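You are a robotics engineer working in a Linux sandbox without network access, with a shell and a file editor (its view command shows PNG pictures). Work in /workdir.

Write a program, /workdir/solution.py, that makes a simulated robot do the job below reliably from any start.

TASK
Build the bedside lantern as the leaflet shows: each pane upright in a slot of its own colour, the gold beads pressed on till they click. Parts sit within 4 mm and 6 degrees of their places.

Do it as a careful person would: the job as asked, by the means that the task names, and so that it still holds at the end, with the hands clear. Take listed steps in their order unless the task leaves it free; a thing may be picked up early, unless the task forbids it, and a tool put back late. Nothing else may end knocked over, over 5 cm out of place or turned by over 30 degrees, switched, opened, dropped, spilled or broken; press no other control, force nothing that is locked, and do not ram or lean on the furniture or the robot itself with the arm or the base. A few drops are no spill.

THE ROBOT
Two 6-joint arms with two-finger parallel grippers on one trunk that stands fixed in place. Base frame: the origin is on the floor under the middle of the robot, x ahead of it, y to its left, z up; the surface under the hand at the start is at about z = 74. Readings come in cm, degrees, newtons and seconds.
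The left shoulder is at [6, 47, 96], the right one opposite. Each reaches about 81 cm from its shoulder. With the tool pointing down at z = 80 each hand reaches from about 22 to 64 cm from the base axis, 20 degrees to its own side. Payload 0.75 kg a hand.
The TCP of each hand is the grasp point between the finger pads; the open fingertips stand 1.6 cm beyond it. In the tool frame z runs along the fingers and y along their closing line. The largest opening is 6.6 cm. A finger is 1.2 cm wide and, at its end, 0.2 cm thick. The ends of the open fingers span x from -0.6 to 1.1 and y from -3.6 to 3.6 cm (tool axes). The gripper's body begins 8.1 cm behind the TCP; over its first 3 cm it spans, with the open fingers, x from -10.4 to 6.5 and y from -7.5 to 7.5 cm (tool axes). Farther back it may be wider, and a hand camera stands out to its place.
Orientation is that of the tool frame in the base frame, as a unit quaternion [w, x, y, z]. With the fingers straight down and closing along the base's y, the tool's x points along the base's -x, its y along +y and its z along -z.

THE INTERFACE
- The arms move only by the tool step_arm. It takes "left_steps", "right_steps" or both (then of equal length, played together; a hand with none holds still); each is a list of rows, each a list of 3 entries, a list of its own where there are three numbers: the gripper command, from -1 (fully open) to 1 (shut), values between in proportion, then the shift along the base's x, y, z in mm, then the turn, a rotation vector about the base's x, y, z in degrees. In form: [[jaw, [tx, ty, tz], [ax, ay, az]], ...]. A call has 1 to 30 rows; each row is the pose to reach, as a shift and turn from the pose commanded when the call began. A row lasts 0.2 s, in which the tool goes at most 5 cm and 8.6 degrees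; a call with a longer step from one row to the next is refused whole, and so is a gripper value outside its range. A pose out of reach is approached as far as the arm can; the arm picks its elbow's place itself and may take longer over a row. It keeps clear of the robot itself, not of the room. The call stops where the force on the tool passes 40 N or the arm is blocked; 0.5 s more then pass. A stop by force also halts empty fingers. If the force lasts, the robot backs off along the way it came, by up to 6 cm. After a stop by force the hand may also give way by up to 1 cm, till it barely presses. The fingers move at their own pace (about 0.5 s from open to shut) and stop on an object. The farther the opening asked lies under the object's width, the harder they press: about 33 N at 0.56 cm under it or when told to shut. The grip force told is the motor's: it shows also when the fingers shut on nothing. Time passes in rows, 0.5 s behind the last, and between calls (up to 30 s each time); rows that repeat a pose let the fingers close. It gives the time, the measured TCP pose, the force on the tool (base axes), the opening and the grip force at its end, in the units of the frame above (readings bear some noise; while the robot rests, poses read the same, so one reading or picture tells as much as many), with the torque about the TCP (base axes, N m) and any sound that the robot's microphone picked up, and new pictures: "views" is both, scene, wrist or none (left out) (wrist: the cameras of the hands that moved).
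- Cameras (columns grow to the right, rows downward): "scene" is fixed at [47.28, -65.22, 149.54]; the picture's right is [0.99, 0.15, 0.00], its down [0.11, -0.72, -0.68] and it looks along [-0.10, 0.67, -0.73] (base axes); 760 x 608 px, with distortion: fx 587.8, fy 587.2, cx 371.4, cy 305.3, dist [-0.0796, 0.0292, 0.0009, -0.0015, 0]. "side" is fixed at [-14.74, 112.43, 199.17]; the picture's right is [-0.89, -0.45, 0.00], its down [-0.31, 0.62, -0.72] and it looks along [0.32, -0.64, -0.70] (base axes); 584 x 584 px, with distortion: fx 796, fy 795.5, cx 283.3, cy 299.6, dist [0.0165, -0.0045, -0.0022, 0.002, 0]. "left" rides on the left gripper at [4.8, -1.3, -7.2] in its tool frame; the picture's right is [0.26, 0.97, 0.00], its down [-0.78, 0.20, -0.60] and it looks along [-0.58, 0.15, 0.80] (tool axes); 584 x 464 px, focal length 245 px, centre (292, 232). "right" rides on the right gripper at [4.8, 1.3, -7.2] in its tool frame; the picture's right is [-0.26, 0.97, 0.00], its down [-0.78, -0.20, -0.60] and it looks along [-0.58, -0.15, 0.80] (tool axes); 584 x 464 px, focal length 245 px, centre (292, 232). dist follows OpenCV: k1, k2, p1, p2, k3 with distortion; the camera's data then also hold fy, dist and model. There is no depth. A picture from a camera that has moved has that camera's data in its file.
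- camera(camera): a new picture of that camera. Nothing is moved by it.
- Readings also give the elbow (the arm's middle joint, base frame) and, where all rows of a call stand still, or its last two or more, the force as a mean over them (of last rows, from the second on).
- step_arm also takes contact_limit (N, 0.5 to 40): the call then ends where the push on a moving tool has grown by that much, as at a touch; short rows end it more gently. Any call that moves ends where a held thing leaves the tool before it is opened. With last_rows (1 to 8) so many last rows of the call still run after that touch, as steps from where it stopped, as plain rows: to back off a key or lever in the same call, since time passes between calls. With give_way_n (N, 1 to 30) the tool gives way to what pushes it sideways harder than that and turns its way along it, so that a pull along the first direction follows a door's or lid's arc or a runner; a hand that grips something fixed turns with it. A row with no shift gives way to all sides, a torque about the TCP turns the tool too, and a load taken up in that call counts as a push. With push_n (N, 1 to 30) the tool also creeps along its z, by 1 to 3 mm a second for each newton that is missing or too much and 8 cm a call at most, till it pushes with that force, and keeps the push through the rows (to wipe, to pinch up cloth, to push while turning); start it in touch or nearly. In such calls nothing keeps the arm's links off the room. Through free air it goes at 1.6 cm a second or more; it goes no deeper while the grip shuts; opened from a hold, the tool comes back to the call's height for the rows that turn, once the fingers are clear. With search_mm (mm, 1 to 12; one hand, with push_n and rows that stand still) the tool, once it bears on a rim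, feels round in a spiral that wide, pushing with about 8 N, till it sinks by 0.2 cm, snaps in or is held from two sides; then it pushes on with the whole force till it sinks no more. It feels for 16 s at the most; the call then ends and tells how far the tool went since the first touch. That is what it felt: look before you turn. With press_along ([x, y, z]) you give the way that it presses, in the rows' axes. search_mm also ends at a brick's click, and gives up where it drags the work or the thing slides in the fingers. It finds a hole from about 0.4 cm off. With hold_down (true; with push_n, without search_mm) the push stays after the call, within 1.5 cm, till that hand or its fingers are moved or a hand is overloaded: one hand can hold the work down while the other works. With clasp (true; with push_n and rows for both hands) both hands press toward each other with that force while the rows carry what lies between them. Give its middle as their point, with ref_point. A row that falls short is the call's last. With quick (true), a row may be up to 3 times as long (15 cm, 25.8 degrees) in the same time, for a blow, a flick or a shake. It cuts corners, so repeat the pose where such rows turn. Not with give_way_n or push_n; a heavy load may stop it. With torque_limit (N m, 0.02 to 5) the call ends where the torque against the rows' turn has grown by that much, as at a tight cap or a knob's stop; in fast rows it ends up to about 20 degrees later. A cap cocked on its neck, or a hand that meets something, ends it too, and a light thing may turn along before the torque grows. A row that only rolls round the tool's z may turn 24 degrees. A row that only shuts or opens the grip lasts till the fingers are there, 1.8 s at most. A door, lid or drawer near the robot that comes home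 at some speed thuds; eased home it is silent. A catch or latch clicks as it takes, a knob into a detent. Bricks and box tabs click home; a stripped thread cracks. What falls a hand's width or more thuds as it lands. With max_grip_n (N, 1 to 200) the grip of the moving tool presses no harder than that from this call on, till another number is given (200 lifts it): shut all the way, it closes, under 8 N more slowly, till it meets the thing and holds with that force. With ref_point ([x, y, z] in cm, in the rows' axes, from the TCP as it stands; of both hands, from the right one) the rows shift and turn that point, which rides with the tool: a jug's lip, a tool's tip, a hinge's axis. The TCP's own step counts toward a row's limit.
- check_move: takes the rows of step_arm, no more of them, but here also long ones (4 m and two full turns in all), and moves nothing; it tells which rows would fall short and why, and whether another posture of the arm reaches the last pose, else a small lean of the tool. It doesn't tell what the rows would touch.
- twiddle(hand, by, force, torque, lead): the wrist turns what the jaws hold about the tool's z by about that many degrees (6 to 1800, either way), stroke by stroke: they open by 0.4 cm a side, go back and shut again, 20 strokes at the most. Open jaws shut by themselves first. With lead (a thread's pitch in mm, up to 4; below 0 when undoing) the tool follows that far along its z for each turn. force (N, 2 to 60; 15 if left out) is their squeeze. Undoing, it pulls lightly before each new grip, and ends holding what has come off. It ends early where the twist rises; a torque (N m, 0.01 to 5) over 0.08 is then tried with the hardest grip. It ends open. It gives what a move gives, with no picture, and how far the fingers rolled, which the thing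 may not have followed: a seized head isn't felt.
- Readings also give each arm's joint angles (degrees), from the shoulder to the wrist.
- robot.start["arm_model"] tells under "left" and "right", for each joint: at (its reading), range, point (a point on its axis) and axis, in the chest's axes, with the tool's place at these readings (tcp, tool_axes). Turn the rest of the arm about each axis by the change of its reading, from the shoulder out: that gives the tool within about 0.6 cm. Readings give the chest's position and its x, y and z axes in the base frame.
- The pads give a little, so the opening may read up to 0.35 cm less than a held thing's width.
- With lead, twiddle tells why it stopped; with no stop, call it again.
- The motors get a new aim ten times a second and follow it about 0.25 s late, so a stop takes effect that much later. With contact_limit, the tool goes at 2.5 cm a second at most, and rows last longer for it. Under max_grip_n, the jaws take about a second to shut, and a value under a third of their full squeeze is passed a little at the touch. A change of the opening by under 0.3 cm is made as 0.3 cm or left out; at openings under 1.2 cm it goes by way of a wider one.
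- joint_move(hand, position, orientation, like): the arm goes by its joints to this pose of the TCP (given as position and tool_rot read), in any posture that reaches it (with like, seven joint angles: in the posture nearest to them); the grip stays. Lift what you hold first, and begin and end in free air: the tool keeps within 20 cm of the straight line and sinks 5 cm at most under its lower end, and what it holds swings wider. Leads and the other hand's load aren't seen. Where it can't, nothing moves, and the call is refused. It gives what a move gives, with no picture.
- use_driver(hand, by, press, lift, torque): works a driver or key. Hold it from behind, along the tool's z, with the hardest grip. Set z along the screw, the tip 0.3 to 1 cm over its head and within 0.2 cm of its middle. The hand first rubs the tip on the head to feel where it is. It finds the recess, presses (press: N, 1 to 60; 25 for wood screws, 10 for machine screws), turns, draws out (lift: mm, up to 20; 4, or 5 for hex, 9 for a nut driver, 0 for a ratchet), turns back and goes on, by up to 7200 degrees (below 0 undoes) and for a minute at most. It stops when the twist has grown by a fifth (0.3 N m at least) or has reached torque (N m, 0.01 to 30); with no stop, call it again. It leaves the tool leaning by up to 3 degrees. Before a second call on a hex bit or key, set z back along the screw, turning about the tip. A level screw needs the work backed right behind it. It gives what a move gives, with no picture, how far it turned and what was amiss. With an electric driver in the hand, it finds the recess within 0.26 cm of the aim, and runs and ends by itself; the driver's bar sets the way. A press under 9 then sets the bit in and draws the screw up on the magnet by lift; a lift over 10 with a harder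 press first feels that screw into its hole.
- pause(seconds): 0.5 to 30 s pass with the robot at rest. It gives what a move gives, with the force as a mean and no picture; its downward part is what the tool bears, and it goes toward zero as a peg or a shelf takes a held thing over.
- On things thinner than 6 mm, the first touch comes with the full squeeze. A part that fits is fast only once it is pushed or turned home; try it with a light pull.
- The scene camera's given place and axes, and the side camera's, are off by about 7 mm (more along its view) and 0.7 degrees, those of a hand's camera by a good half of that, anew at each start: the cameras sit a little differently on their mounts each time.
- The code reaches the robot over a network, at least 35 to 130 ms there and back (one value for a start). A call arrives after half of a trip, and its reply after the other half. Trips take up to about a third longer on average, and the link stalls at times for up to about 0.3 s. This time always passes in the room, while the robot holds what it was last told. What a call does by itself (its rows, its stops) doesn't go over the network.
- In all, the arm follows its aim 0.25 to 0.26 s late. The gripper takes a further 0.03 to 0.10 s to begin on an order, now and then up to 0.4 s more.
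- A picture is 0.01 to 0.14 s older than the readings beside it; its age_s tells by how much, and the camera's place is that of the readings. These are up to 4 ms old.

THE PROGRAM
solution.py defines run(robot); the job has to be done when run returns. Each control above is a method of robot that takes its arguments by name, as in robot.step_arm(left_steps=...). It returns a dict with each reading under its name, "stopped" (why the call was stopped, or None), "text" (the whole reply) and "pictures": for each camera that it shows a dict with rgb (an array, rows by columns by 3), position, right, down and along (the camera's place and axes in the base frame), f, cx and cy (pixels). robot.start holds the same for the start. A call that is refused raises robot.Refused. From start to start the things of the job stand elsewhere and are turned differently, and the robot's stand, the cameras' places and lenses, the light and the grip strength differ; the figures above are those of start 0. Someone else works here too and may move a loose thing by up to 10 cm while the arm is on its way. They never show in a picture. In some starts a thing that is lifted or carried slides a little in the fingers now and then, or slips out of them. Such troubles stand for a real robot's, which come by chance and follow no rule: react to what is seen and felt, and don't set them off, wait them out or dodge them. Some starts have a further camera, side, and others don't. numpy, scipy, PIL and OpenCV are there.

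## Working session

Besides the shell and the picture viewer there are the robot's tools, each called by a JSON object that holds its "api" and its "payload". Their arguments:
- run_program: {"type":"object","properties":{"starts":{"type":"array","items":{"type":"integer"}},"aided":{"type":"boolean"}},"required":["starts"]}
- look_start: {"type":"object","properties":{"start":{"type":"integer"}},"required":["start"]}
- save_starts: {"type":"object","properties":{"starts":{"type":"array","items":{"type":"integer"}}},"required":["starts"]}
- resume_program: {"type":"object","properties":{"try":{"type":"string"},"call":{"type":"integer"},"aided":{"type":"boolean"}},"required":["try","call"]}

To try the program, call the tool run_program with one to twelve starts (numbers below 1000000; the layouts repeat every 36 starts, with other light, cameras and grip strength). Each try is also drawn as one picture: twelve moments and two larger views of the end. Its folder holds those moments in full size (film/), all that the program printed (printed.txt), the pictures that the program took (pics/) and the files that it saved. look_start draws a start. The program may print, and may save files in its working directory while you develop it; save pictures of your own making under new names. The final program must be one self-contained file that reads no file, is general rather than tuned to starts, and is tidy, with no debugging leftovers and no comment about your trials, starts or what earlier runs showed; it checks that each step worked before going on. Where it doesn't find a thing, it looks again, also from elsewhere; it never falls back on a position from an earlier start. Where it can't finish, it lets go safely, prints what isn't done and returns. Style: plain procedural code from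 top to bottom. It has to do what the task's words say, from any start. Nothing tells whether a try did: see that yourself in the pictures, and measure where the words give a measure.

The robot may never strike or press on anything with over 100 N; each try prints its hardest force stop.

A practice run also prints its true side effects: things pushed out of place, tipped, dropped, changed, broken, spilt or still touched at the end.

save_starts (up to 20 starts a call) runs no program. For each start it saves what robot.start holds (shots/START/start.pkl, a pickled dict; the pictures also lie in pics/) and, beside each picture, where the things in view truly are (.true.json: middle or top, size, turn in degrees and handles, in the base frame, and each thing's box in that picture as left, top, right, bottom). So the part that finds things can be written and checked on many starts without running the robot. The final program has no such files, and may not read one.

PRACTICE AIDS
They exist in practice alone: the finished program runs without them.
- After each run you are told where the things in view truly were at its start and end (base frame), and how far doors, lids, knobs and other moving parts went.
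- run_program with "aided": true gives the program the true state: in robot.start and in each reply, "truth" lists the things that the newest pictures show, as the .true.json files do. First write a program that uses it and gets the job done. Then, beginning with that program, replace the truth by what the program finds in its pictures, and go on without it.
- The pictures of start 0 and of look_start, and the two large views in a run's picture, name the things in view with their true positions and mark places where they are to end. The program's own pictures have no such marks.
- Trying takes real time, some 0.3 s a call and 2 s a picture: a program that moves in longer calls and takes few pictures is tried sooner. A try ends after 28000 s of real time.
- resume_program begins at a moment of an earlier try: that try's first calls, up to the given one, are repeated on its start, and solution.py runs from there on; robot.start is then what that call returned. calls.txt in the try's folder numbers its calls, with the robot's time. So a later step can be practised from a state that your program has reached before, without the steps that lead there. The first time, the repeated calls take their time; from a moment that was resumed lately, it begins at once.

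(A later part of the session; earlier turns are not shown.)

```bash
cd /workdir && cat src/h_plan.py
```

```text
# ---------------------------------------------------------------- keeping clear of things

CELL, MAP_CORNER, MAP_CELLS = 0.25, np.array([0.0, -75.0]), (400, 600)
FINGERTIP, FINGER_BACK, BODY, TRAVEL = range(4)
MARGINS = ((0.25, 0.1), (0.5, 0.4), (1.25, 1.0), (2.0, 1.5))  # sideways and upward, for each of the above


def skin(points, spacing):
    """Points spread over the hull of the given ones."""
    n = int(2 * np.ptp(points, axis=0).max() / spacing) + 2
    shares = np.array([(i, j, n - i - j) for i in range(n + 1) for j in range(n + 1 - i)]) / n
    dense = np.vstack([points, *(shares @ points[ConvexHull(points).simplices])])
    return dense[np.unique(np.round(dense / spacing), axis=0, return_index=True)[1]]


FINGER_SKIN = np.vstack([FINGER[:4], skin(FINGER, 0.9)])
GRIPPER_SKIN = np.vstack([skin(box(*b), 1.6) for b in GRIPPER_BOXES])
LINK_SKIN = skin(LINK_SHAPE["points"], 3.5)
SKIN_MARGINS = np.r_[np.tile(np.where(FINGER_SKIN[:, 2] > -1.2, FINGERTIP, FINGER_BACK), 2),
                     np.full(len(GRIPPER_SKIN), BODY), np.full(2 * len(LINK_SKIN), TRAVEL)]
PART_SKINS = {kind: skin(KINDS[kind]["shape"]["points"], 1.2) for kind in KINDS if kind != "board"}


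def height_maps(world, without=(), extra=()):
    """The height of the top of whatever stands on the table, once for each margin."""
    bodies = [(kind_of(world, name)["shape"], placed(world, name)) for name in things(world)
              if name not in without and world["frames"][name]["parent"] not in HANDS]
    tops = np.full(MAP_CELLS, TABLE_HEIGHT - 2)
    for body, T in [*bodies, *extra, (ROBOT_DECK, np.eye(4))]:
        for piece in body["solids"]:
            points, planes = apply(T, piece["points"]), piece["planes"] @ inverse(T)
            corners = (points[:, :2] - MAP_CORNER) / CELL
            low, high = (np.clip(bound, 0, MAP_CELLS).astype(int) for bound in (corners.min(0), corners.max(0) + 2))
            inside = np.zeros(np.maximum(high - low, 1), np.uint8)
            cv2.fillConvexPoly(inside, cv2.convexHull((16 * (corners - low)[:, ::-1]).astype(np.int32)), 1, shift=4)
            cells, planes = np.argwhere(inside[:high[0] - low[0], :high[1] - low[1]]) + low, planes[planes[:, 2] > 0.5]
            heights = -((cells * CELL + MAP_CORNER) @ planes[:, :2].T + planes[:, 3]) / planes[:, 2]
            tops[tuple(cells.T)] = np.maximum(tops[tuple(cells.T)], heights.min(1, initial=points[:, 2].max()))
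    discs = [cv2.getStructuringElement(cv2.MORPH_ELLIPSE, (2 * round(aside / CELL) + 1,) * 2) for aside, _ in MARGINS]
    return np.array([cv2.dilate(tops.astype(np.float32), disc) + above for disc, (_, above) in zip(discs, MARGINS)])


def intrusion(maps, margins, points):
    """How far each point would have to rise to keep its margin."""
    cells = np.clip(np.round((points[..., :2] - MAP_CORNER) / CELL).astype(int), 0, np.array(MAP_CELLS) - 1)
    return maps[margins, cells[..., 0], cells[..., 1]] - points[..., 2]


def arm_points(world, hand, joints, gap):
    """Points on the fingers, the gripper and the links, in the order of SKIN_MARGINS."""
    frames = arm_frames(world, hand, joints)
    half = np.asarray(gap) / 2
    return np.concatenate([apply(frames[6] @ shift(0, half), FINGER_SKIN),
                           apply(frames[6] @ shift(0, -half), FINGER_SKIN * (1, -1, 1)), apply(frames[6], GRIPPER_SKIN),
                           apply(frames[1], LINK_SKIN), apply(frames[2], LINK_SKIN)], axis=-2)


def loaded_points(world, hand, joints, gap=None):
    """Points on the arm and on what it holds."""
    points, name = arm_points(world, hand, joints, gap or world[hand]["gap"]), world[hand]["holds"]
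    if name is None:
        return points
    held = arm_frames(world, hand, joints)[6] @ inverse(placed(world, hand)) @ placed(world, name)
    return np.concatenate([points, apply(held, PART_SKINS[world["frames"][name]["kind"]])], axis=-2)


def clearance(points, others):
    """For each set of points, how near it comes to the other points, up to 5."""
    return np.minimum(cKDTree(others.reshape(-1, 3)).query(points, distance_upper_bound=5)[0].min(-1), 5)


def strain(joints):
    """A cost for postures in which the arm is stretched or its wrist is straight or twisted far."""
    waist, shoulder, elbow, roll, wrist, spin = np.moveaxis(joints, -1, 0)
    excess = [(54 - elbow) / 16, (30 - wrist) / 15, (wrist - 100) / 20, np.abs(roll) / 110, (np.abs(spin) - 110) / 50]
    return np.sum(np.maximum(excess, 0) ** 2, axis=0)


# ---------------------------------------------------------------- ways to grip a part, and where they are possible

def grip_set(period, height, width, azimuths, tilts, reach=1.0, cost=0.0):
    """Tool poses in a part's frame; each grip lists the poses that the part's symmetry makes alike.

    A tilt is the angle of the fingers to the part's axis; reach says how near to their tips they hold it.
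    """
    return [{"tools": shift(0, 0, height) @ turn("z", azimuth + np.arange(0, 360, period)) @ turn("y", -tilt)
             @ FINGERS_DOWN @ shift(-0.3, 0, -reach), "width": width, "point": np.array([0, 0, height]),
             "opening": min(width + 1.8, WIDEST), "cost": cost + (0.25 if tilt < 0 else 0) + ((abs(tilt) - 35) / 60) ** 2}
            for azimuth in azimuths for tilt in tilts]


TILTS = (-60, -45, -30, -15, 0, 15, 30, 45, 52, 60, 68)
STEEP = (-120, -90, -75, 75, 90, 105, 120, 135)
END_TO_END = {"tools": turn("z", np.arange(0, 360, 15)) @ shift(0, 0, BEAD_LENGTH / 2) @ turn("x", 90) @ shift(-0.3, 0, -1.25),
              "width": BEAD_LENGTH, "point": np.array([0, 0, BEAD_LENGTH / 2]), "opening": BEAD_LENGTH + 1.6, "cost": 0.3}
GRIPS = {
    "candle": grip_set(15, 3.8, 3.79, [0], TILTS + STEEP),
    "post": grip_set(15, 12.95, 0.67, [0], TILTS + STEEP),
    "roof": grip_set(60, 4.4, 2.17, [0, 15, 30, 45], TILTS[1:]),
    "bead": grip_set(15, 1.2, 1.75, [0], TILTS + STEEP, reach=1.25) + [END_TO_END, {**END_TO_END, "tools": END_TO_END["tools"] @ shift(0.6, 0) @ turn("z", 180)}],
    **{colour + " pane": grip_set(180, 10.3, 0.52, [90], TILTS) + grip_set(180, 10.6, 5.63, [0], TILTS, cost=0.3)
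       for colour in FRAME}}


def stances(world, maps, hand, kind, T, tools, opening, entry=(0, 0, 0)):
    """Rates tool poses (given in the frame T of a part at rest) that are reached and left straight from above.

    Returns their costs (infinite where impossible) and how far the hand must rise from each to travel with the part.
    """
    cost, rise = np.full(len(tools), np.inf), np.zeros(len(tools))
    joints = joints_for(world, hand, T @ tools)
    k = np.flatnonzero(within_limits(joints))
    points = arm_points(world, hand, joints[k], np.broadcast_to(opening, len(tools))[k])
    free = intrusion(maps, np.maximum(SKIN_MARGINS - 1, FINGERTIP), points).max(-1) < 0
    k, points = k[free], points[free]
    crowded = 8 * np.mean(intrusion(maps, np.minimum(SKIN_MARGINS + 1, TRAVEL), points) > 0, axis=-1)
    crowded += 1.5 * (intrusion(maps, SKIN_MARGINS, points).max(-1) > 0)
    load = intrusion(maps, TRAVEL, apply(T, PART_SKINS[kind]) + entry).max()
    rise[k] = np.maximum(intrusion(maps, TRAVEL, points + entry).max(-1), max(load, 3.5)) + 0.5
    above = joints_for(world, hand, shift(entry + rise[k, None] * UP) @ T @ tools[k])
    smooth = within_limits(above) & (np.abs(above - joints[k]).max(-1) < 60)
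    slanted = ((T @ tools[k])[:, 2, 1] / 0.3) ** 2
    cost[k] = np.where(smooth, strain(joints[k]) + 0.3 * strain(above) + crowded + slanted, np.inf)
    return cost, rise


def grip_costs(world, maps, kind, T, entry=(0, 0, 0)):
    """For each hand and each grip of a kind of part, the cost of the best stance when the part has this pose."""
    grips = GRIPS[kind]
    tools = np.concatenate([grip["tools"] for grip in grips])
    openings = np.repeat([grip["opening"] for grip in grips], len(grips[0]["tools"]))
    costs = np.array([stances(world, maps, hand, kind, T, tools, openings, entry)[0] for hand in HANDS])
    return costs.reshape(2, len(grips), -1).min(2) + [grip["cost"] / 2 for grip in grips]


# ---------------------------------------------------------------- seats: the places where parts are put

def seat(parent, T, depth=0.0, slack=0.3, entry=(0, 0, 0), toll=3.0):
    """depth: how far a part goes in; slack: how well to aim; entry: the side to come from; toll: the cost of a stay."""
    return {"parent": parent, "pose": T, "depth": depth, "slack": slack, "entry": np.array(entry, float), "toll": toll}


RING = seat("plinth", shift(0, 0, DECK), RING_RIM - DECK, 0.1)
SLOTS = [seat("plinth", T @ shift(0, 0, DECK), SOCKET_RIM - DECK, 0.1) for T in SIDES]
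SOCKETS = [seat("plinth", T @ shift(0, 0, DECK), SOCKET_RIM - DECK, 0.12, 1.2 * T[:3, 0]) for T in CORNERS]
TOP = seat("plinth", shift(0, 0, DECK + SHOULDER_HEIGHT), POST_HEIGHT - SHOULDER_HEIGHT, 0.13)
PINS = [seat("plinth", TOP["pose"] @ T @ shift(0, 0, EAVES), TOP["depth"] - EAVES, 0.12) for T in CORNERS]
LANTERN = shape([solid(lathe([(9.75, 0), (9.75, DECK + POST_HEIGHT + 1)], 6), RED)])


def seat_pose(world, place):
    return placed(world, place["parent"]) @ place["pose"]


def seat_entry(world, place):
    return placed(world, place["parent"])[:3, :3] @ place["entry"]


def seat_costs(world, maps, kind, place):
    return grip_costs(world, maps, kind, seat_pose(world, place), seat_entry(world, place))


def load_stances(world, maps, hand, place):
    """Rates the ways to put the held part in a place: costs, rises, and the turns of the part that they stand for."""
    name = world[hand]["holds"]
    turns = turn("z", np.arange(0, 360, kind_of(world, name)["period"]))
    tools = turns @ inverse(placed(world, name)) @ placed(world, hand)
    return *stances(world, maps, hand, world["frames"][name]["kind"], seat_pose(world, place), tools,
                    world[hand]["grip"]["opening"], seat_entry(world, place)), turns


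def occupant(world, place):
    return next((name for name in things(world) if world["frames"][name].get("seat") is place), None)


def spare_places(world, maps, kind):
    """Places where a part may be put down on its way, to be taken again by another grip or the other hand."""
    holes = {"post": SOCKETS, "pane": SLOTS, "bead": PINS if occupant(world, TOP) else []}.get(kind.split()[-1], [])
    places, board = [place for place in holes if occupant(world, place) is None], placed(world, "board")
    spots = shift(*np.reshape(np.meshgrid(np.arange(-17.5, 10, 1.5), np.arange(-36, 37, 1.5)), (2, -1)))
    for rest in KINDS[kind]["rests"]:
        radius = np.linalg.norm(apply(rest, PART_SKINS[kind])[:, :2], axis=1).max()
        disc = np.vstack([lathe([(r, MARGINS[TRAVEL][1] + 0.3)], 16) for r in np.linspace(0, radius + 0.5, 6)])
        free = spots[intrusion(maps, TRAVEL, apply(board @ spots, disc)).max(-1) < 0]
        free = free[(free[:, 0, 3] > BOARD_X[0] + radius) & (np.abs(free[:, 1, 3]) > 12 * (kind == "bead"))]
        far = np.array([np.linalg.norm((board @ free)[:, :2, 3] - SHOULDER[hand][:2], axis=1) for hand in HANDS])
        for k in {*np.abs(far - 44).argmin(1), far.max(0).argmin()} if len(free) else ():
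            if rest[2, 2] > 0.5:
                places.append(seat("board", free[k] @ rest))
            else:
                places += [seat("board", free[k] @ turn("z", yaw) @ rest, toll=6.0) for yaw in range(0, 360, 45)]
    return places


def next_leg(world, maps, name, start, finish, spares, direct=True):
    """The first leg of the cheapest way from the start's grips to the finish's, by way of up to two spare places.

    Returns the cost of the whole way, the hand, the grip, and the spare place where the leg ends, if any.
    """
    kind = world["frames"][name]["kind"]
    ends, rest = [finish], [0 if direct else np.inf]
    if spares:
        between = np.array([seat_costs(world, maps, kind, spare) for spare in spares])
        tolls = np.array([spare["toll"] for spare in spares])
        onward = tolls + (between + finish).min((1, 2))
        ends += list(between)
        rest += list(np.minimum(onward, tolls + ((between[:, None] + between).min((2, 3)) + onward).min(1)))
    costs = start + np.array(ends) + np.array(rest)[:, None, None]
    end, hand, grip = np.unravel_index(costs.argmin(), costs.shape)
    return costs.min(), HANDS[hand], GRIPS[kind][grip], ([None] + spares)[end]


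# ---------------------------------------------------------------- paths and viewpoints

PARKED = {hand: np.array([side * -15.0, -18, 110, 0, 70, 0]) for hand, side in zip(HANDS, (1, -1))}


def is_parked(world, hand):
    return np.abs(world[hand]["joints"] - PARKED[hand]).max() < 5


def raised(world, hand, joints, height):
    """Joint angles with the tool at least this high, and drawn in as far as the arm's reach demands."""
    T = arm_frames(world, hand, joints)[6]
    inward = unit((SHOULDER[hand] - T[:3, 3]) * (1, 1, 0)) * np.arange(20.0)[:, None]
    options = joints_for(world, hand, shift(inward + UP * max(height - T[2, 3], 0)) @ T)
    lifted = options[np.argmax(options[:, 2] > min(joints[2], 34) - 0.5)]
    return lifted if within_limits(lifted) and abs(lifted[3] - joints[3]) < 45 else np.r_[lifted[:3], joints[3:]]


def through(waypoints, pace=1.0):
    """Joint angles in short even steps from the first waypoint through the others."""
    steps = []
    for a, b in zip(waypoints, waypoints[1:]):
        fine = chain(np.linspace(a, b, 9))[6]
        moves = untwist(inverse(fine[:-1]) @ fine[1:]).reshape(8, 2, 3)
        count = max(8 * np.max(np.linalg.norm(moves, axis=2) / (3.0, 6.0)), np.abs(b - a).max() / 7) / pace
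        if np.abs(b - a).max() > 0.01:
            steps += list(np.linspace(a, b, int(count) + 2)[1:])
    return np.array(steps or waypoints[-1:])


def ways(world, hand, goal):
    """Lists of waypoints worth trying: ever higher, straight or by the parking place, then with a step aside first."""
    start = world[hand]["joints"]
    for between in ([], [PARKED[hand]]):
        for height in (0, 86, 90, 95, 100, 106, 112, 118):
            yield [start, *(raised(world, hand, joints, height) for joints in (start, *between, goal)), goal]
    for aside in start + world["random"].normal(size=(30, 6)) * (8, 8, 8, 4, 4, 0):
        if within_limits(aside):
            yield [start, aside, *(raised(world, hand, joints, 103) for joints in (aside, goal)), goal]


def route(world, maps, hand, goal, margin=TRAVEL):
    """Steps in joint angles that take the hand and its load to the goal, over things and past the other arm."""
    other, here = (loaded_points(world, arm, world[arm]["joints"]) for arm in (OTHER[hand], hand))
    excused, room = max(intrusion(maps, margin, here).max(), 0), min(clearance(here, other) - 0.3, 1.5 + 0.7 * margin)
    is_far = np.linalg.norm((chain(goal)[6] - world[hand]["read"])[:2, 3]) > 5
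    for way in ways(world, hand, goal):
        first, across = through(way[:2]), through(way[1:-1])
        steps = np.vstack([first, across, through(way[-2:])])
        points, number = loaded_points(world, hand, steps), np.arange(len(steps)) - len(first)
        is_low = is_far and points[(number >= 0) & (number < len(across)), :, 2].min() < TABLE_HEIGHT + 8
        is_clear = np.all(intrusion(maps, margin, points).max(-1) < 0.3 + excused * (number < 0))
        if is_clear and not is_low and clearance(points, other).min() > room:
            return steps
    return None


def viewpoints(world, maps, hand, target, wish):
    """Joint angles from which the hand's camera sees the target, and how far each is from the wish.

    The wish is (azimuth, elevation, distance, roll) of the line of sight; an azimuth may be given with alternatives.
    """
    views = np.reshape(np.meshgrid(np.arange(-180, 180, 15), (20, 32, 45, 58, 72), (15, 19, 24, 30, 37),
                                   (0, 60, -60, 150, -150)), (4, -1))
    mount = world["frames"][hand + " camera"]["pose"]
    along = mount[:3, :3] @ unit(np.array([0, -0.35, 1]))
    across = unit(np.cross((0, 1, 0), along))
    sight = pose(np.array([across, np.cross(along, across), along]).T, mount[:3, 3])
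    tools = (shift(target) @ turn("z", views[0]) @ turn("y", views[1] - 90) @ FINGERS_DOWN @ turn("z", views[3])
             @ shift(0, 0, -views[2]) @ inverse(sight))
    joints = joints_for(world, hand, tools)
    cost = (np.min(wrap(views[0] - np.reshape(wish[0], (-1, 1))) ** 2, axis=0) / 35 ** 2 + ((views[1] - wish[1]) / 25) ** 2
            + ((views[2] - wish[2]) / 9) ** 2 + (wrap(views[3] - wish[3]) / 70) ** 2 + 0.5 * strain(joints))
    k = np.flatnonzero(within_limits(joints) & (tools[:, 0, 3] > 22))
    k = k[np.argsort(cost[k])][:250]
    k = k[intrusion(maps, TRAVEL, loaded_points(world, hand, joints[k], WIDEST)).max(-1) < -0.5]
    return joints[k], cost[k]


def hidden_share(world, hand, joints, points, bodies):
    """The share of the points that the bodies would hide from the hand's camera."""
    eye = apply(arm_frames(world, hand, joints)[6], world["frames"][hand + " camera"]["pose"][:3, 3])
    return np.mean(cast(bodies, eye, unit(points - eye))[0] < np.linalg.norm(points - eye, axis=1) - 1.5)
```

```bash
cd /workdir && cat src/i_move.py src/j_skills.py
```

```text
# ---------------------------------------------------------------- moving and looking

def lead_for(joints, way):
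    """How far the command must be ahead of soft joints that move this way (1, -1, or 0 at rest): friction and sag."""
    reach, lean = np.sin(np.radians([joints[1], joints[1] + joints[2] + joints[4]]))
    return way * np.array([0.11, 0.66 + 0.39 * reach, 0.4, 0.2, 0.16, 0.17]) - (0, 0.66 + reach, 0.48, 0, 0.3 * lean, 0)


def play(world, hand, commands, **options):
    """Runs commanded joint angles as rows and returns the last reply; a stop raises RuntimeError."""
    arm = world[hand]
    commands = [*through([solve_joints(arm["command"]), commands[0]], 1.3)[:-1], *commands]
    for first in range(0, len(commands), 30):
        poses = chain(np.array(commands[first:first + 30]))[6]
        turns = Rotation.from_matrix(poses[:, :3, :3] @ arm["command"][:3, :3].T).as_rotvec(degrees=True)
        shifts = 10 * (poses[:, :3, 3] - arm["command"][:3, 3])
        rows = [[arm["jaw"], s.tolist(), t.tolist()] for s, t in zip(shifts, turns)]
        reply = world["robot"].step_arm(**{hand + "_steps": rows}, **options)
        take_readings(world, reply)
        arm["command"] = poses[-1]
        DEBUG("play", hand, commands[first:first + 30], reply)
        if "commanded pose is now" in reply["text"]:
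            arm["command"] = arm["read"]
        if reply["stopped"] or arm["command"] is arm["read"]:
            raise RuntimeError(reply["stopped"] or "a pose was out of reach")
    return reply


def follow(world, hand, steps):
    """Moves through joint angles, leading each joint by its sag and friction."""
    before, commands = world[hand]["joints"], []
    lead = solve_joints(world[hand]["command"]) - before
    for joints in steps:
        push = np.clip((joints - before) / 0.1, -1, 1)
        lead = lead + np.abs(push) * (lead_for(joints, np.sign(push)) - lead)
        commands.append(joints + lead)
        before = joints
    return play(world, hand, commands)


def set_command(world, hand, joints):
    """A short move to an absolute pose, after which the program and the robot agree on what is commanded."""
    T = chain(joints + lead_for(joints, 0))[6]
    x, y, z, w = Rotation.from_matrix(T[:3, :3]).as_quat().tolist()
    take_readings(world, world["robot"].joint_move(hand=hand, position=(T[:3, 3] + SHOULDER[hand]).tolist(), orientation=[w, x, y, z]))
    world[hand]["command"] = T


def set_fingers(world, hand, gap):
    world[hand]["jaw"] = float(1 - 2 * gap / WIDEST)
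    return play(world, hand, [solve_joints(world[hand]["command"])] * 2)


def glide(world, hand, T, pace=1.5):
    """Takes the tool in a straight line to a pose."""
    start = placed(world, hand)
    way = untwist(inverse(start) @ T)
    count = int(max(np.linalg.norm(way[:3]) / pace, np.linalg.norm(way[3:]) / 4)) + 2
    steps = joints_for(world, hand, start @ twist(np.arange(1, count + 1)[:, None] / count * way))
    if np.any(steps[:, 2] < 16) or np.abs(np.diff(steps, axis=0, prepend=[world[hand]["joints"]])).max() > 40:
        raise RuntimeError("the straight way is out of reach")
    return follow(world, hand, steps)


def nudge(world, hand, point, by):
    """Shifts a point that rides with the hand by a small step, using only the three stiff joints."""
    arm = world[hand]
    slopes = motion(world, hand)[:, world["frames"][hand + " joints"]["slot"]][:, :3]
    change = np.r_[np.linalg.solve(slopes[:3] + np.radians(np.cross(slopes[3:].T, point).T), by), 0, 0, 0]
    lead, wanted = solve_joints(arm["command"]) - arm["joints"], lead_for(arm["joints"], 0.8 * np.sign(change))
    lead = np.where(change > 0.03, np.maximum(lead, wanted), np.where(change < -0.03, np.minimum(lead, wanted), lead))
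    return play(world, hand, [arm["joints"] + lead + share * change for share in (0.5, 1, 1)])


def settle(world, hand, T, point, slack, tries=3):
    """Nudges until a point in the hand's frame is where the pose T would have it; returns the sideways miss."""
    for remaining in range(tries, -1, -1):
        at = apply(placed(world, hand), point)
        miss = apply(T, point) - at
        DEBUG("settle", hand, miss)
        if remaining == 0 or np.linalg.norm(miss[:2]) < slack and abs(miss[2]) < 0.22:
            return np.linalg.norm(miss[:2])
        nudge(world, hand, at, miss)


def travel(world, hand, goal):
    """Takes the hand to joint angles in free air, parking the other hand if it is in the way."""
    maps = height_maps(world)
    for arm, margin in ((hand, TRAVEL), (OTHER[hand], TRAVEL), (hand, TRAVEL), (hand, BODY), (OTHER[hand], BODY),
                        (hand, BODY), (hand, FINGER_BACK)):
        aim = goal if arm == hand else PARKED[arm]
        steps = None if arm != hand and is_parked(world, arm) else route(world, maps, arm, aim, margin)
        if steps is not None:
            follow(world, arm, steps)
            if aim is PARKED[arm] or np.linalg.norm(world[arm]["read"][:3, 3] - chain(aim)[6][:3, 3]) > 0.7:
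                set_command(world, arm, aim)
            if arm == hand:
                return
    raise RuntimeError("there is no free path")


def park(world, hand):
    if not is_parked(world, hand):
        travel(world, hand, PARKED[hand])


def look(world, camera, unsure=()):
    """Takes a picture and corrects the model by it; a loose thing that keeps missing its place counts as lost."""
    view = prepare(world["robot"].camera(camera=camera)["pictures"][camera])
    view["camera"] = camera + " camera"
    DEBUG("look", view, unsure)
    fits = study(world, view, unsure)
    for name, fit in fits.items():
        frame = world["frames"][name]
        frame["sightings"] = frame.get("sightings", 0) + good(fit)
        frame["misses"] = 0 if good(fit) else frame.get("misses", 0) + (fit[0] < 0.2 and fit[1] >= 25)
        if frame["parent"] == "board" and frame["misses"] > min(frame["sightings"], 2) and name != "plinth":
            print(f"The {frame['kind']} is not where it was.")
            frame["known"] = False
        elif frame["kind"] == "bead" and good(fit) and fit[1] > 24 and frame.get("seat") is None and frame["evidence"] < 25:
            weigh_ends(world, view, name)
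    discover(world, view)
    DEBUG("looked", view, fits)
    return fits


def go_and_see(world, hand, target, wish, points=None, bodies=None, avoid=None):
    """Takes the hand to a viewpoint near the wish from which the points are seen; returns whether there is one."""
    maps, other = height_maps(world), OTHER[hand]
    joints, cost = viewpoints(world, maps, hand, target, wish)
    avoid = loaded_points(world, other, world[other]["joints"]) if avoid is None else avoid
    k = np.flatnonzero(clearance(loaded_points(world, hand, joints, WIDEST), avoid) > 4)[:40]
    if points is not None:
        cost[k] += [5 * hidden_share(world, hand, q, points, bodies) for q in joints[k]]
    for best in k[np.argsort(cost[k])][:6]:
        steps = route(world, maps, hand, joints[best])
        if steps is not None:
            follow(world, hand, steps)
            if world[hand]["jaw"] > -1 and world[hand]["holds"] is None:
                set_fingers(world, hand, WIDEST)
            return True
    return False


# board x, y (for the left hand; mirrored for the right), then azimuth, elevation, distance and roll of the line of sight
SURVEY = [(-6, 27, -15, 60, 37, 0), (-14, 34, 30, 70, 30, 60), (-2, 22, -60, 35, 30, 0), (-14, 12, -90, 70, 24, -60),
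          (2, 26, -30, 70, 30, 150), (-4, 0, -30, 55, 30, 0), (-12, 4, -50, 72, 30, -150), (0, 0, -50, 30, 24, 0)]


def survey_view(world, hand, x, y, azimuth, elevation, distance, roll):
    side = 1 if hand == "left" else -1
    if go_and_see(world, hand, apply(placed(world, "board"), (x, side * y, 2)), (side * azimuth, elevation, distance, side * roll)):
        look(world, hand)


def look_from_afar(world):
    for camera in ("scene", "side"):
        if camera + " camera" in world["frames"]:
            look(world, camera)


def survey(world):
    """Finds the kit, and learns the arms' and cameras' errors by seeing it from many postures."""
    for hand in HANDS:
        set_command(world, hand, raised(world, hand, world[hand]["joints"], 104))
    for hand in HANDS:
        follow(world, hand, through([world[hand]["joints"], PARKED[hand]]))
    view = prepare(world["robot"].camera(camera="scene")["pictures"]["scene"])
    view["camera"] = "scene camera"
    if lay_out(world, view) < 0.25:
        raise RuntimeError("the board with the kit is not to be seen")
    look_from_afar(world)
    for hand in HANDS:
        for wish in SURVEY:
            survey_view(world, hand, *wish)
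        park(world, hand)


def search(world):
    """Looks for lost things: from afar with the arms out of the way, then closely where they were, then everywhere."""
    if not missing(world):
        return
    for hand in HANDS:
        park(world, hand)
    look_from_afar(world)
    for name in missing(world):
        last = apply(placed(world, name), middle_of(world, name)) * (1, 1, 0) + (TABLE_HEIGHT + 2) * UP
        for hand in sorted(HANDS, key=lambda hand: np.linalg.norm(SHOULDER[hand] - last)):
            for swing, elevation in ((0, 72), (50, 45), (-50, 45)):
                if name in missing(world) and go_and_see(world, hand, last, (heading(last - SHOULDER[hand]) + swing, elevation, 30, 0)):
                    look(world, hand)
            park(world, hand)
    for hand in HANDS:
        for wish in SURVEY:
            if missing(world):
                survey_view(world, hand, *wish)
        park(world, hand)


# ---------------------------------------------------------------- taking and placing

HOVER = 0.5
STIFFNESS = np.array([300.0, 490, 360, 230, 230, 230])  # N cm for each degree between a joint and its command


def clear_the_line(world, hand, line):
    """Parks the other hand if it stands in the way of these tool poses; returns the points that this arm sweeps."""
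    swept, other = loaded_points(world, hand, joints_for(world, hand, line), WIDEST), OTHER[hand]
    if clearance(swept, loaded_points(world, other, world[other]["joints"])).min() < 3.7:
        park(world, other)
    return swept


def lose(world, name):
    """Notes that a thing is no longer in the hand or at its place."""
    T = inverse(placed(world, "board")) @ placed(world, name)
    set_frame(world, name, "board", T, np.zeros(6), known=False, seat=None)
    for hand in HANDS:
        if world[hand]["holds"] == name:
            world[hand]["holds"] = None


def check_grip(world, hand):
    name, width = world[hand]["holds"], world[hand]["grip"]["width"]
    if not max(width - 0.6, 0.15) < world[hand]["gap"] < width + 0.5:
        lose(world, name)
        raise RuntimeError(f"the {world['frames'][name]['kind']} is not in the fingers")


def take(world, hand, name, grip):
    """Grips a part from above and lifts it clear."""
    kind, start = world["frames"][name]["kind"], placed(world, name)
    cost, rise = stances(world, height_maps(world, [name]), hand, kind, start, grip["tools"], grip["opening"])
    tool, rise = grip["tools"][cost.argmin()], max(rise[cost.argmin()], 5.0)
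    line = shift(np.linspace(0, rise, 4)[:, None] * UP) @ start @ tool
    clear_the_line(world, hand, line)
    set_fingers(world, hand, grip["opening"])
    travel(world, hand, joints_for(world, hand, line[-1]))
    for height, leeway in ((4.0, 0.3), (0.0, 0.1)):
        glide(world, hand, shift(height * UP) @ placed(world, name) @ tool)
        allow_slip(world, name, leeway)
        fit = look(world, hand, [name]).get(name)
        if poor(fit):
            lose(world, name)
            raise RuntimeError(f"the {kind} is not where it was")
        change = untwist(inverse(start) @ placed(world, name))
        if np.linalg.norm(change[:3]) > 0.8 or np.linalg.norm(change[3:]) > 15:
            raise RuntimeError(f"the {kind} lies otherwise than it seemed")
    settle(world, hand, placed(world, name) @ tool, apply(inverse(tool), grip["point"]), 0.12)
    set_fingers(world, hand, 0)
    pads = placed(world, hand) @ shift(apply(inverse(tool), grip["point"]))
    ideal = placed(world, hand) @ inverse(tool)
    askew = untwist(inverse(pads) @ placed(world, name) @ inverse(ideal) @ pads) * (1, 0, 1, 0, 1, 0)
    held = inverse(placed(world, hand)) @ pads @ twist(askew) @ inverse(pads) @ ideal
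    set_frame(world, name, hand, held, spread(0.04, 0.5), seat=None)
    world[hand].update(holds=name, grip=grip)
    check_grip(world, hand)
    glide(world, hand, shift(rise * UP) @ placed(world, hand))
    see_load(world, hand, 0.25)


def see_load(world, hand, slip):
    """Checks that the part is still held and measures how it sits in the fingers."""
    check_grip(world, hand)
    allow_slip(world, world[hand]["holds"], slip)
    return look(world, hand).get(world[hand]["holds"])


def post_watcher(world, hand, place, line, swept):
    """Takes the other hand's camera to where it sees the held part go into its seat, across the fingers' plane."""
    name, hover = world[hand]["holds"], shift((place["depth"] + HOVER) * UP) @ line[0]
    foot = apply(seat_pose(world, place), (place["depth"] + HOVER) * UP)
    points = foot + np.linspace(0, 2 * middle_of(world, name)[2], 5)[:, None] * UP
    bodies = [(kind_of(world, other)["shape"], placed(world, other)) for other in things(world) if other != name]
    wish = (heading(hover[:3, 1]) + np.array([0, 180]), 30, 17, 0)
    return go_and_see(world, OTHER[hand], points[1], wish, points, bodies + [(GRIPPER_SHAPE, hover)], swept)


def put(world, hand, place, final):
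    """Carries the held part to a place, lowers it in under the eyes of both hands' cameras and lets go."""
    name, grip = world[hand]["holds"], world[hand]["grip"]
    kind, depth = world["frames"][name]["kind"], place["depth"]
    cost, rise, turns = load_stances(world, height_maps(world), hand, place)
    alike, rise, entry = turns[cost.argmin()], rise[cost.argmin()], seat_entry(world, place)

    def tool_at(height):
        return shift(height * UP) @ seat_pose(world, place) @ alike @ inverse(placed(world, name)) @ placed(world, hand)

    def foot():
        return apply(inverse(placed(world, hand)) @ placed(world, name), np.zeros(3))

    line = shift(np.linspace(0, 1, 4)[:, None] * (entry + rise * UP)) @ tool_at(0)
    swept = clear_the_line(world, hand, line)
    travel(world, hand, joints_for(world, hand, line[-1]))
    cameras = [OTHER[hand], hand] if depth and post_watcher(world, hand, place, line, swept) else [hand]
    allow_slip(world, "plinth", 0.1)
    see_load(world, hand, 0.25)
    look(world, cameras[0])
    glide(world, hand, shift(0.4 * entry) @ tool_at(depth + HOVER + 0.8))
    for attempt in range(6):
        glide(world, hand, tool_at(depth + HOVER))
        for _ in range(3):
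            settle(world, hand, tool_at(depth + HOVER), foot(), place["slack"])
            check_grip(world, hand)
            allow_slip(world, name, 0.02)
            for camera in cameras:
                look(world, camera)
            if settle(world, hand, tool_at(depth + HOVER), foot(), place["slack"], 0) < 1.3 * place["slack"]:
                break
        if lower(world, hand, tool_at, foot(), depth, 0.6 if kind == "bead" and depth else -0.1):
            break
        print(f"The {kind} met the rim; aiming again.")
        allow_slip(world, name, 0.15)
        allow_slip(world, "plinth", 0.05)
    else:
        glide(world, hand, shift(entry) @ tool_at(rise))
        raise RuntimeError(f"the {kind} does not go in")
    fast = kind != "bead" or final and press(world, hand, tool_at, foot())
    let_go(world, hand, place, alike, fast)
    allow_slip(world, "plinth", 0.05)
    glide(world, hand, shift(max(rise - depth, 4) * UP) @ placed(world, hand))
    fits = [look(world, camera, [name]).get(name) for camera in cameras]
    DEBUG("put", name, place)
    if not any(map(good, fits)) and any(map(poor, fits)):
        lose(world, name)
        raise RuntimeError(f"the {kind} did not stay in its place")


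def let_go(world, hand, place, alike, fast):
    name, grip = world[hand]["holds"], world[hand]["grip"]
    for gap in (grip["width"] + 0.4, grip["width"] + 0.4, grip["opening"]):
        set_fingers(world, hand, gap)
    world[hand]["holds"] = None
    set_frame(world, name, place["parent"], place["pose"] @ alike, spread((0.05, 0.08, 0.05 if fast else 0.3), (1.0, 2.5, 0.5)),
              seat=place, fast=fast)


def lower(world, hand, tool_at, foot, depth, end):
    """Lowers the part in steps until its foot is this high over its seat; returns whether it went that far."""
    for height in np.linspace(depth - 0.1, end, int((depth - end) / 0.65) + 2):
        glide(world, hand, tool_at(height), 0.4)
        miss = apply(placed(world, hand), foot) - apply(tool_at(height), foot)
        DEBUG("lower", hand, height, miss)
        if miss[2] > 0.38 and height + miss[2] > end + 0.4:
            return False
    return True


def press(world, hand, tool_at, foot):
    """Presses straight down, harder and harder, until a click is heard; returns whether there was one."""
    glide(world, hand, tool_at(0.1), 0.3)
    start = solve_joints(world[hand]["command"])
    slopes = motion(world, hand)[:, world["frames"][hand + " joints"]["slot"]]
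    lever = np.degrees(slopes[2] + np.radians(np.cross(slopes[3:].T, apply(placed(world, hand), foot))[:, 2]))
    for force in range(4, 33, 4):
        reply = play(world, hand, [start - force * lever / STIFFNESS] * 2)
        DEBUG("press", hand, force, apply(placed(world, hand), foot) - apply(tool_at(0), foot), reply)
        if "click" in reply["text"]:
            break
    play(world, hand, [start - 0.5 * force * lever / STIFFNESS, start])
    return "click" in reply["text"]
```

```bash
cd /workdir && cat src/k_job.py hooks.py build.sh lg.sh resume.py
```

```text
# ---------------------------------------------------------------- the job

STEPS = [[("candle", RING)], [(colour + " pane", slot) for colour, slot in zip(SIDE_COLOURS, SLOTS)],
         [("post", socket) for socket in SOCKETS], [("roof", TOP)], [("bead", pin) for pin in PINS]]
BEARINGS = [[0], [0, -60, -120, 60, 180, 120], [30, 90, -30, 150, -90, -150], [0], [-30, 30, -90, 90, -150, 150]]


def is_done(world, kind, place):
    frame = world["frames"].get(occupant(world, place), {})
    return frame.get("kind") == kind and frame["fast"]


def open_tasks(world):
    """What is left of the first incomplete step, in an order in which no part blocks the way to a later one."""
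    def rank(task):
        bearing = heading((seat_pose(world, task[1]) - placed(world, "plinth"))[:3, 3])
        return occupant(world, task[1]) is not None, np.abs(wrap(bearing - np.array(order))).argmin()

    for step, order in zip(STEPS, BEARINGS):
        tasks = [task for task in step if not is_done(world, *task)]
        if tasks:
            return sorted(tasks, key=rank)
    return []


def loose_parts(world, kind):
    finished = [occupant(world, place) for step in STEPS for part, place in step if is_done(world, part, place)]
    return [name for name in things(world, kind) if name not in finished]


def best_leg(world, kind, place):
    """The first leg of the cheapest way for any loose part of the kind: (cost, hand, grip, spare place, part)."""
    legs = [(np.inf, None, None, None, None)]
    for detours in (False, True):
        for name in loose_parts(world, kind) if legs[0][0] > 4 else []:
            maps = height_maps(world, [name])
            start, finish = grip_costs(world, maps, kind, placed(world, name)), seat_costs(world, maps, kind, place)
            legs.append((*next_leg(world, maps, name, start, finish, spare_places(world, maps, kind) * detours), name))
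        legs.sort(key=lambda leg: leg[0])
    return legs[0]


def rescue_leg(world):
    """A leg that takes away a bead which the finished lantern would shield from the hands, if there is one."""
    lantern = [(LANTERN, placed(world, "plinth"))]
    taller = [name for name in things(world) if name != "board" and not name.startswith("bead")]
    for name in loose_parts(world, "bead") if occupant(world, TOP) is None else []:
        later = grip_costs(world, height_maps(world, taller + [name], lantern), "bead", placed(world, name))
        if later.min() > 2.5:
            maps, bare = height_maps(world, [name], lantern), height_maps(world, taller)
            start = grip_costs(world, height_maps(world, [name]), "bead", placed(world, name))
            finish = np.min([seat_costs(world, bare, "bead", pin) for pin in PINS], axis=0)
            leg = next_leg(world, maps, name, start, finish, spare_places(world, maps, "bead"), direct=False)
            DEBUG("rescue", name, later.min(), start.min(), leg[0])
            if start.min() < later.min() - 1 and np.isfinite(leg[0]):
                return *leg, name
    return None


def unload(world, hand, wishes):
    """Puts the held part in the first of the wished (place, for good) that its grip can reach, else in a spare place."""
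    kind, maps = world["frames"][world[hand]["holds"]]["kind"], height_maps(world)

    def cost(place):
        return load_stances(world, maps, hand, place)[0].min() + place["toll"]

    for place, final in wishes + [(place, False) for place in sorted(spare_places(world, maps, kind), key=cost)]:
        if np.isfinite(cost(place)) and occupant(world, place) is None:
            return put(world, hand, place, final)
    raise RuntimeError(f"there is nowhere to put the {kind}")


def advance(world, tasks):
    """Moves one part by one leg of its way; returns whether there was a way."""
    for hand in HANDS:
        if world[hand]["holds"]:
            kind = world["frames"][world[hand]["holds"]]["kind"]
            unload(world, hand, [(place, True) for part, place in tasks if part == kind])
            return True
    search(world)
    leg, wishes = rescue_leg(world), []
    for kind, place in tasks if leg is None else []:
        leg = best_leg(world, kind, place)
        wishes = [(place, True)] + [(other, True) for part, other in tasks if part == kind]
        if np.isfinite(leg[0]):
            break
    cost, hand, grip, spare, name = leg
    DEBUG("plan", name, cost, hand, grip, spare or (wishes[0][0] if wishes else None))
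    if np.isfinite(cost):
        take(world, hand, name, grip)
        unload(world, hand, [(spare, False)] if spare else wishes)
    return np.isfinite(cost)


def back_off(world):
    """After trouble: notes what has left the fingers and takes the hands straight up until they are clear."""
    for hand in HANDS:
        if world[hand]["holds"] and world[hand]["gap"] < max(world[hand]["grip"]["width"] - 0.6, 0.15):
            lose(world, world[hand]["holds"])
        if world[hand]["holds"] is None and world[hand]["jaw"] == 1:
            set_fingers(world, hand, world[hand]["grip"]["opening"])
        depth = intrusion(height_maps(world), TRAVEL, loaded_points(world, hand, world[hand]["joints"])).max()
        if depth > 0.3:
            glide(world, hand, shift(min(depth + 0.5, 6) * UP) @ placed(world, hand))


def attempt(world, action, *arguments):
    """Runs an action and returns its result; after trouble, reports it and returns None."""
    try:
        return action(world, *arguments)
    except (RuntimeError, world["robot"].Refused) as trouble:
        print(f"Trouble: {trouble}.")
        return None


def run(robot):
    world = new_world(robot)
    DEBUG("world", world)
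    survey(world)
    search(world)
    for _ in range(70):
        tasks = open_tasks(world)
        if not tasks:
            break
        DEBUG("step", *tasks[0])
        moved = attempt(world, advance, tasks)
        if moved is None:
            attempt(world, back_off)
        elif not moved:
            break
    for hand in HANDS:
        attempt(world, park, hand)
    left_over = [kind for step in STEPS for kind, place in step if not is_done(world, kind, place)]
    print("Not done: " + ", ".join(left_over) + "." if left_over else "The lantern is built.")
    DEBUG("end")


# ---- development hooks (never in the final file)
import pickle as _pk, time as _tm, os as _os
_D = {'w': None, 'log': [], 'n': 0, 'calls': 0, 't0': _tm.process_time(), 'time': 0, 'truth': None}
np.set_printoptions(linewidth=250, suppress=True, precision=2)
import builtins as _bi
def print(*a):
    if _D.get('dry'): return _bi.print(*a)
    _os.makedirs('dbg', exist_ok=True)
    with open('dbg/log.txt', 'a') as f: _bi.print(*a, file=f)
    if str(a[0]).startswith(('Not done', 'The lantern', 'END')): _bi.print(*a)
_ALL = [RING] + SLOTS + SOCKETS + [TOP] + PINS
def _pname(p):
    for k, q in enumerate(_ALL):
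        if q is p: return (['ring'] + ['slot%d' % i for i in range(6)] + ['socket%d' % i for i in range(6)] + ['top'] + ['pin%d' % i for i in range(6)])[k]
    return None if p is None else 'spare%s' % p['pose'][:3, 3].round(0)
def _snap(w):
    fr = {k: dict(f, seat=next((i for i, q in enumerate(_ALL) if q is f.get('seat')), f.get('seat'))) for k, f in w['frames'].items()}
    return {**{k: v for k, v in w.items() if k not in ('robot', 'frames')}, 'frames': fr}
def _unsnap(s, robot=None):
    for f in s['frames'].values():
        f.setdefault('fast', True)
        if isinstance(f.get('seat'), int): f['seat'] = _ALL[f['seat']]
    s['robot'] = robot
    return s
class _Spy:
    def __init__(s, r): s.r = r; s.start = r.start; s.Refused = r.Refused
    def __getattr__(s, k):
        def f(**a):
            if _D['calls'] > _D.get('limit', 2500): _pk.dump(_D['log'], open('dbg/moves.pkl', 'wb')); raise KeyError('dev stop')
            _D['calls'] += 1; o = getattr(s.r, k)(**a); _D['time'] = o.get('time_s', _D['time'])
            if o.get('truth'): _D['truth'] = o['truth']
            if k == 'camera': _D['pic'] = {x: y for x, y in o['pictures'][a['camera']].items() if x != 'rgb'}
            extra = [l for l in o['text'].split('\n') if l and not l.startswith(('left', 'right', 'chest', 'time_s'))] if k != 'camera' else []
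            if extra: print('   #%d %s: %s' % (_D['calls'], k, ' | '.join(extra)[:400]))
            return o
        return f
def DEBUG(tag, *a):
    w = _D['w']; c = '#%d' % _D['calls']
    if tag == 'world':
        _D['w'] = a[0]; a[0]['robot'] = _Spy(a[0]['robot']); _os.makedirs('dbg', exist_ok=True)
    elif tag == 'play':
        _D['log'].append((_D['calls'], a[0], np.array(a[1]), w[a[0]]['joints'].copy(), w[a[0]]['force'], w[a[0]]['gap'], _D.get('ctx')))
    elif tag == 'look':
        if not _D.get('dry'): _pk.dump((_snap(w), _D['pic'], a[0]['camera'], list(a[1])), open('dbg/look%04d.pkl' % _D['calls'], 'wb'))
        _D['before'] = {k: placed(w, k) for k in things(w)}; _D['cam'] = placed(w, a[0]['camera'])
    elif tag == 'looked':
        f = a[1]; held = [w[h]['holds'] for h in HANDS if w[h]['holds']]; o = ''
        for k in held:
            h = w['frames'][k]['parent']
            o += ' %s %.2f/%d d%s sd %.2f' % (k, *f.get(k, (0, 0)), (inverse(placed(w, 'plinth')) @ placed(w, k))[:3, 3] - (inverse(_D['before']['plinth']) @ _D['before'][k])[:3, 3], doubt_between(w, k, 'plinth', placed(w, k)[:3, 3]))
        print('  %s look %s n%d mean %.2f%s%s' % (c, a[0]['camera'][:5], len(f), np.mean([x[0] for x in f.values()] or 0), o, ''.join(' LOW %s %.2f/%d' % (k, *x) for k, x in f.items() if x[0] < .38 and x[1] >= 12)))
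    elif tag == 'step':
        print('%s t=%.0f cpu=%.0f STEP %s %s' % (c, _D['time'], _tm.process_time() - _D['t0'], a[0], _pname(a[1])))
        if not _D.get('dry'): _pk.dump(_snap(w), open('dbg/step%04d.pkl' % _D['calls'], 'wb')); _pk.dump(_D['log'], open('dbg/moves.pkl', 'wb'))
    elif tag == 'plan':
        g = a[3]
        if isinstance(g, dict): print(' plan %s cost %.2f %s width %.2f tilt %.0f -> %s' % (a[0], a[1], a[2], g['width'], np.degrees(np.arctan2(-g['tools'][0][2, 0], -g['tools'][0][2, 2])), _pname(a[4])))
        else: print(' no plan')
    elif tag == 'end': _pk.dump(_D['log'], open('dbg/moves.pkl', 'wb')); _pk.dump(_snap(w), open('dbg/end.pkl', 'wb')); print('END t=%.0f cpu=%.0f calls=%d' % (_D['time'], _tm.process_time() - _D['t0'], _D['calls']))
    elif tag == 'rescue': print(' rescue %s later %.1f now %.1f way %.1f' % a)
    elif tag == 'settle': print('    settle', a[1])
    elif tag == 'lower': print('   %s lower %.2f miss %s F %s' % (c, a[1], a[2], w[a[0]]['force']))
    elif tag == 'press': print('   %s press %.0f at %s F %s' % (c, a[1], a[2], w[a[0]]['force']))
    elif tag == 'put': print(' put', a[0], untwist(twist(w['error'][w['frames'][a[0]]['slot']])), 'plinth', untwist(inverse(placed(w, 'board')) @ placed(w, 'plinth')))
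    elif tag == 'ends': print('    ends', a[0], a[1][:5], np.array(a[2]).ravel(), '%.1f' % a[3])
    else: print('    found?', tag, a[0][:5], '%.2f %.2f/%d' % a[1:4], a[4])
#!/bin/sh
# dev build: ./build.sh [extra files]; final build: ./build.sh final
cd /workdir
if [ "$1" = final ]; then cat src/*.py | grep -v '^ *DEBUG(' > solution.py; else cat src/*.py hooks.py "$@" > solution.py; fi
# lg.sh RUN_start [from to] : digest (no args) or full log between call numbers
f=$(ls -d /workdir/runs/$1)/dbg/log.txt
if [ -z "$2" ]; then grep -v "settle\|lower\| look \|found?\|ends \| put \|press " $f | sed 's/ cpu=[0-9]*//; s/ cost / /; s/width //; s/ t=[0-9]* STEP//' | awk '/^#/{printf "\n%s",$0;next}{printf " |%s",$0}' | awk '{k=$0; gsub(/[#0-9.]/,"",k)} k==p{c++;next} {if(c)print "  (x" c ")"; c=0; p=k; print} END{if(c)print "  (x" c ")"}' | cut -c1-${W:-260} | tail -${N:-45}
else awk -v a=$2 -v b=$3 '{if(match($0,/#[0-9]+/))n=substr($0,RSTART+1,RLENGTH-1)+0} n>=a&&n<=b' $f | cut -c1-${W:-200}; fi
# python3 resume.py RUN CALL [limit] : builds solution.py that goes on from dbg/step<CALL>.pkl
import sys,base64,zlib,os
run,call=sys.argv[1],int(sys.argv[2])
b=base64.b64encode(zlib.compress(open(f'runs/{run}/dbg/step{call:04d}.pkl','rb').read())).decode()
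open('x.py','w').write(f'''
import base64,zlib
_D['calls']={call}; _D['limit']={int(sys.argv[3]) if len(sys.argv)>3 else 2500}
def new_world(robot): return _unsnap(_pk.loads(zlib.decompress(base64.b64decode("{b}"))),robot)
def survey(world): pass
''')
os.system('./build.sh x.py')
```

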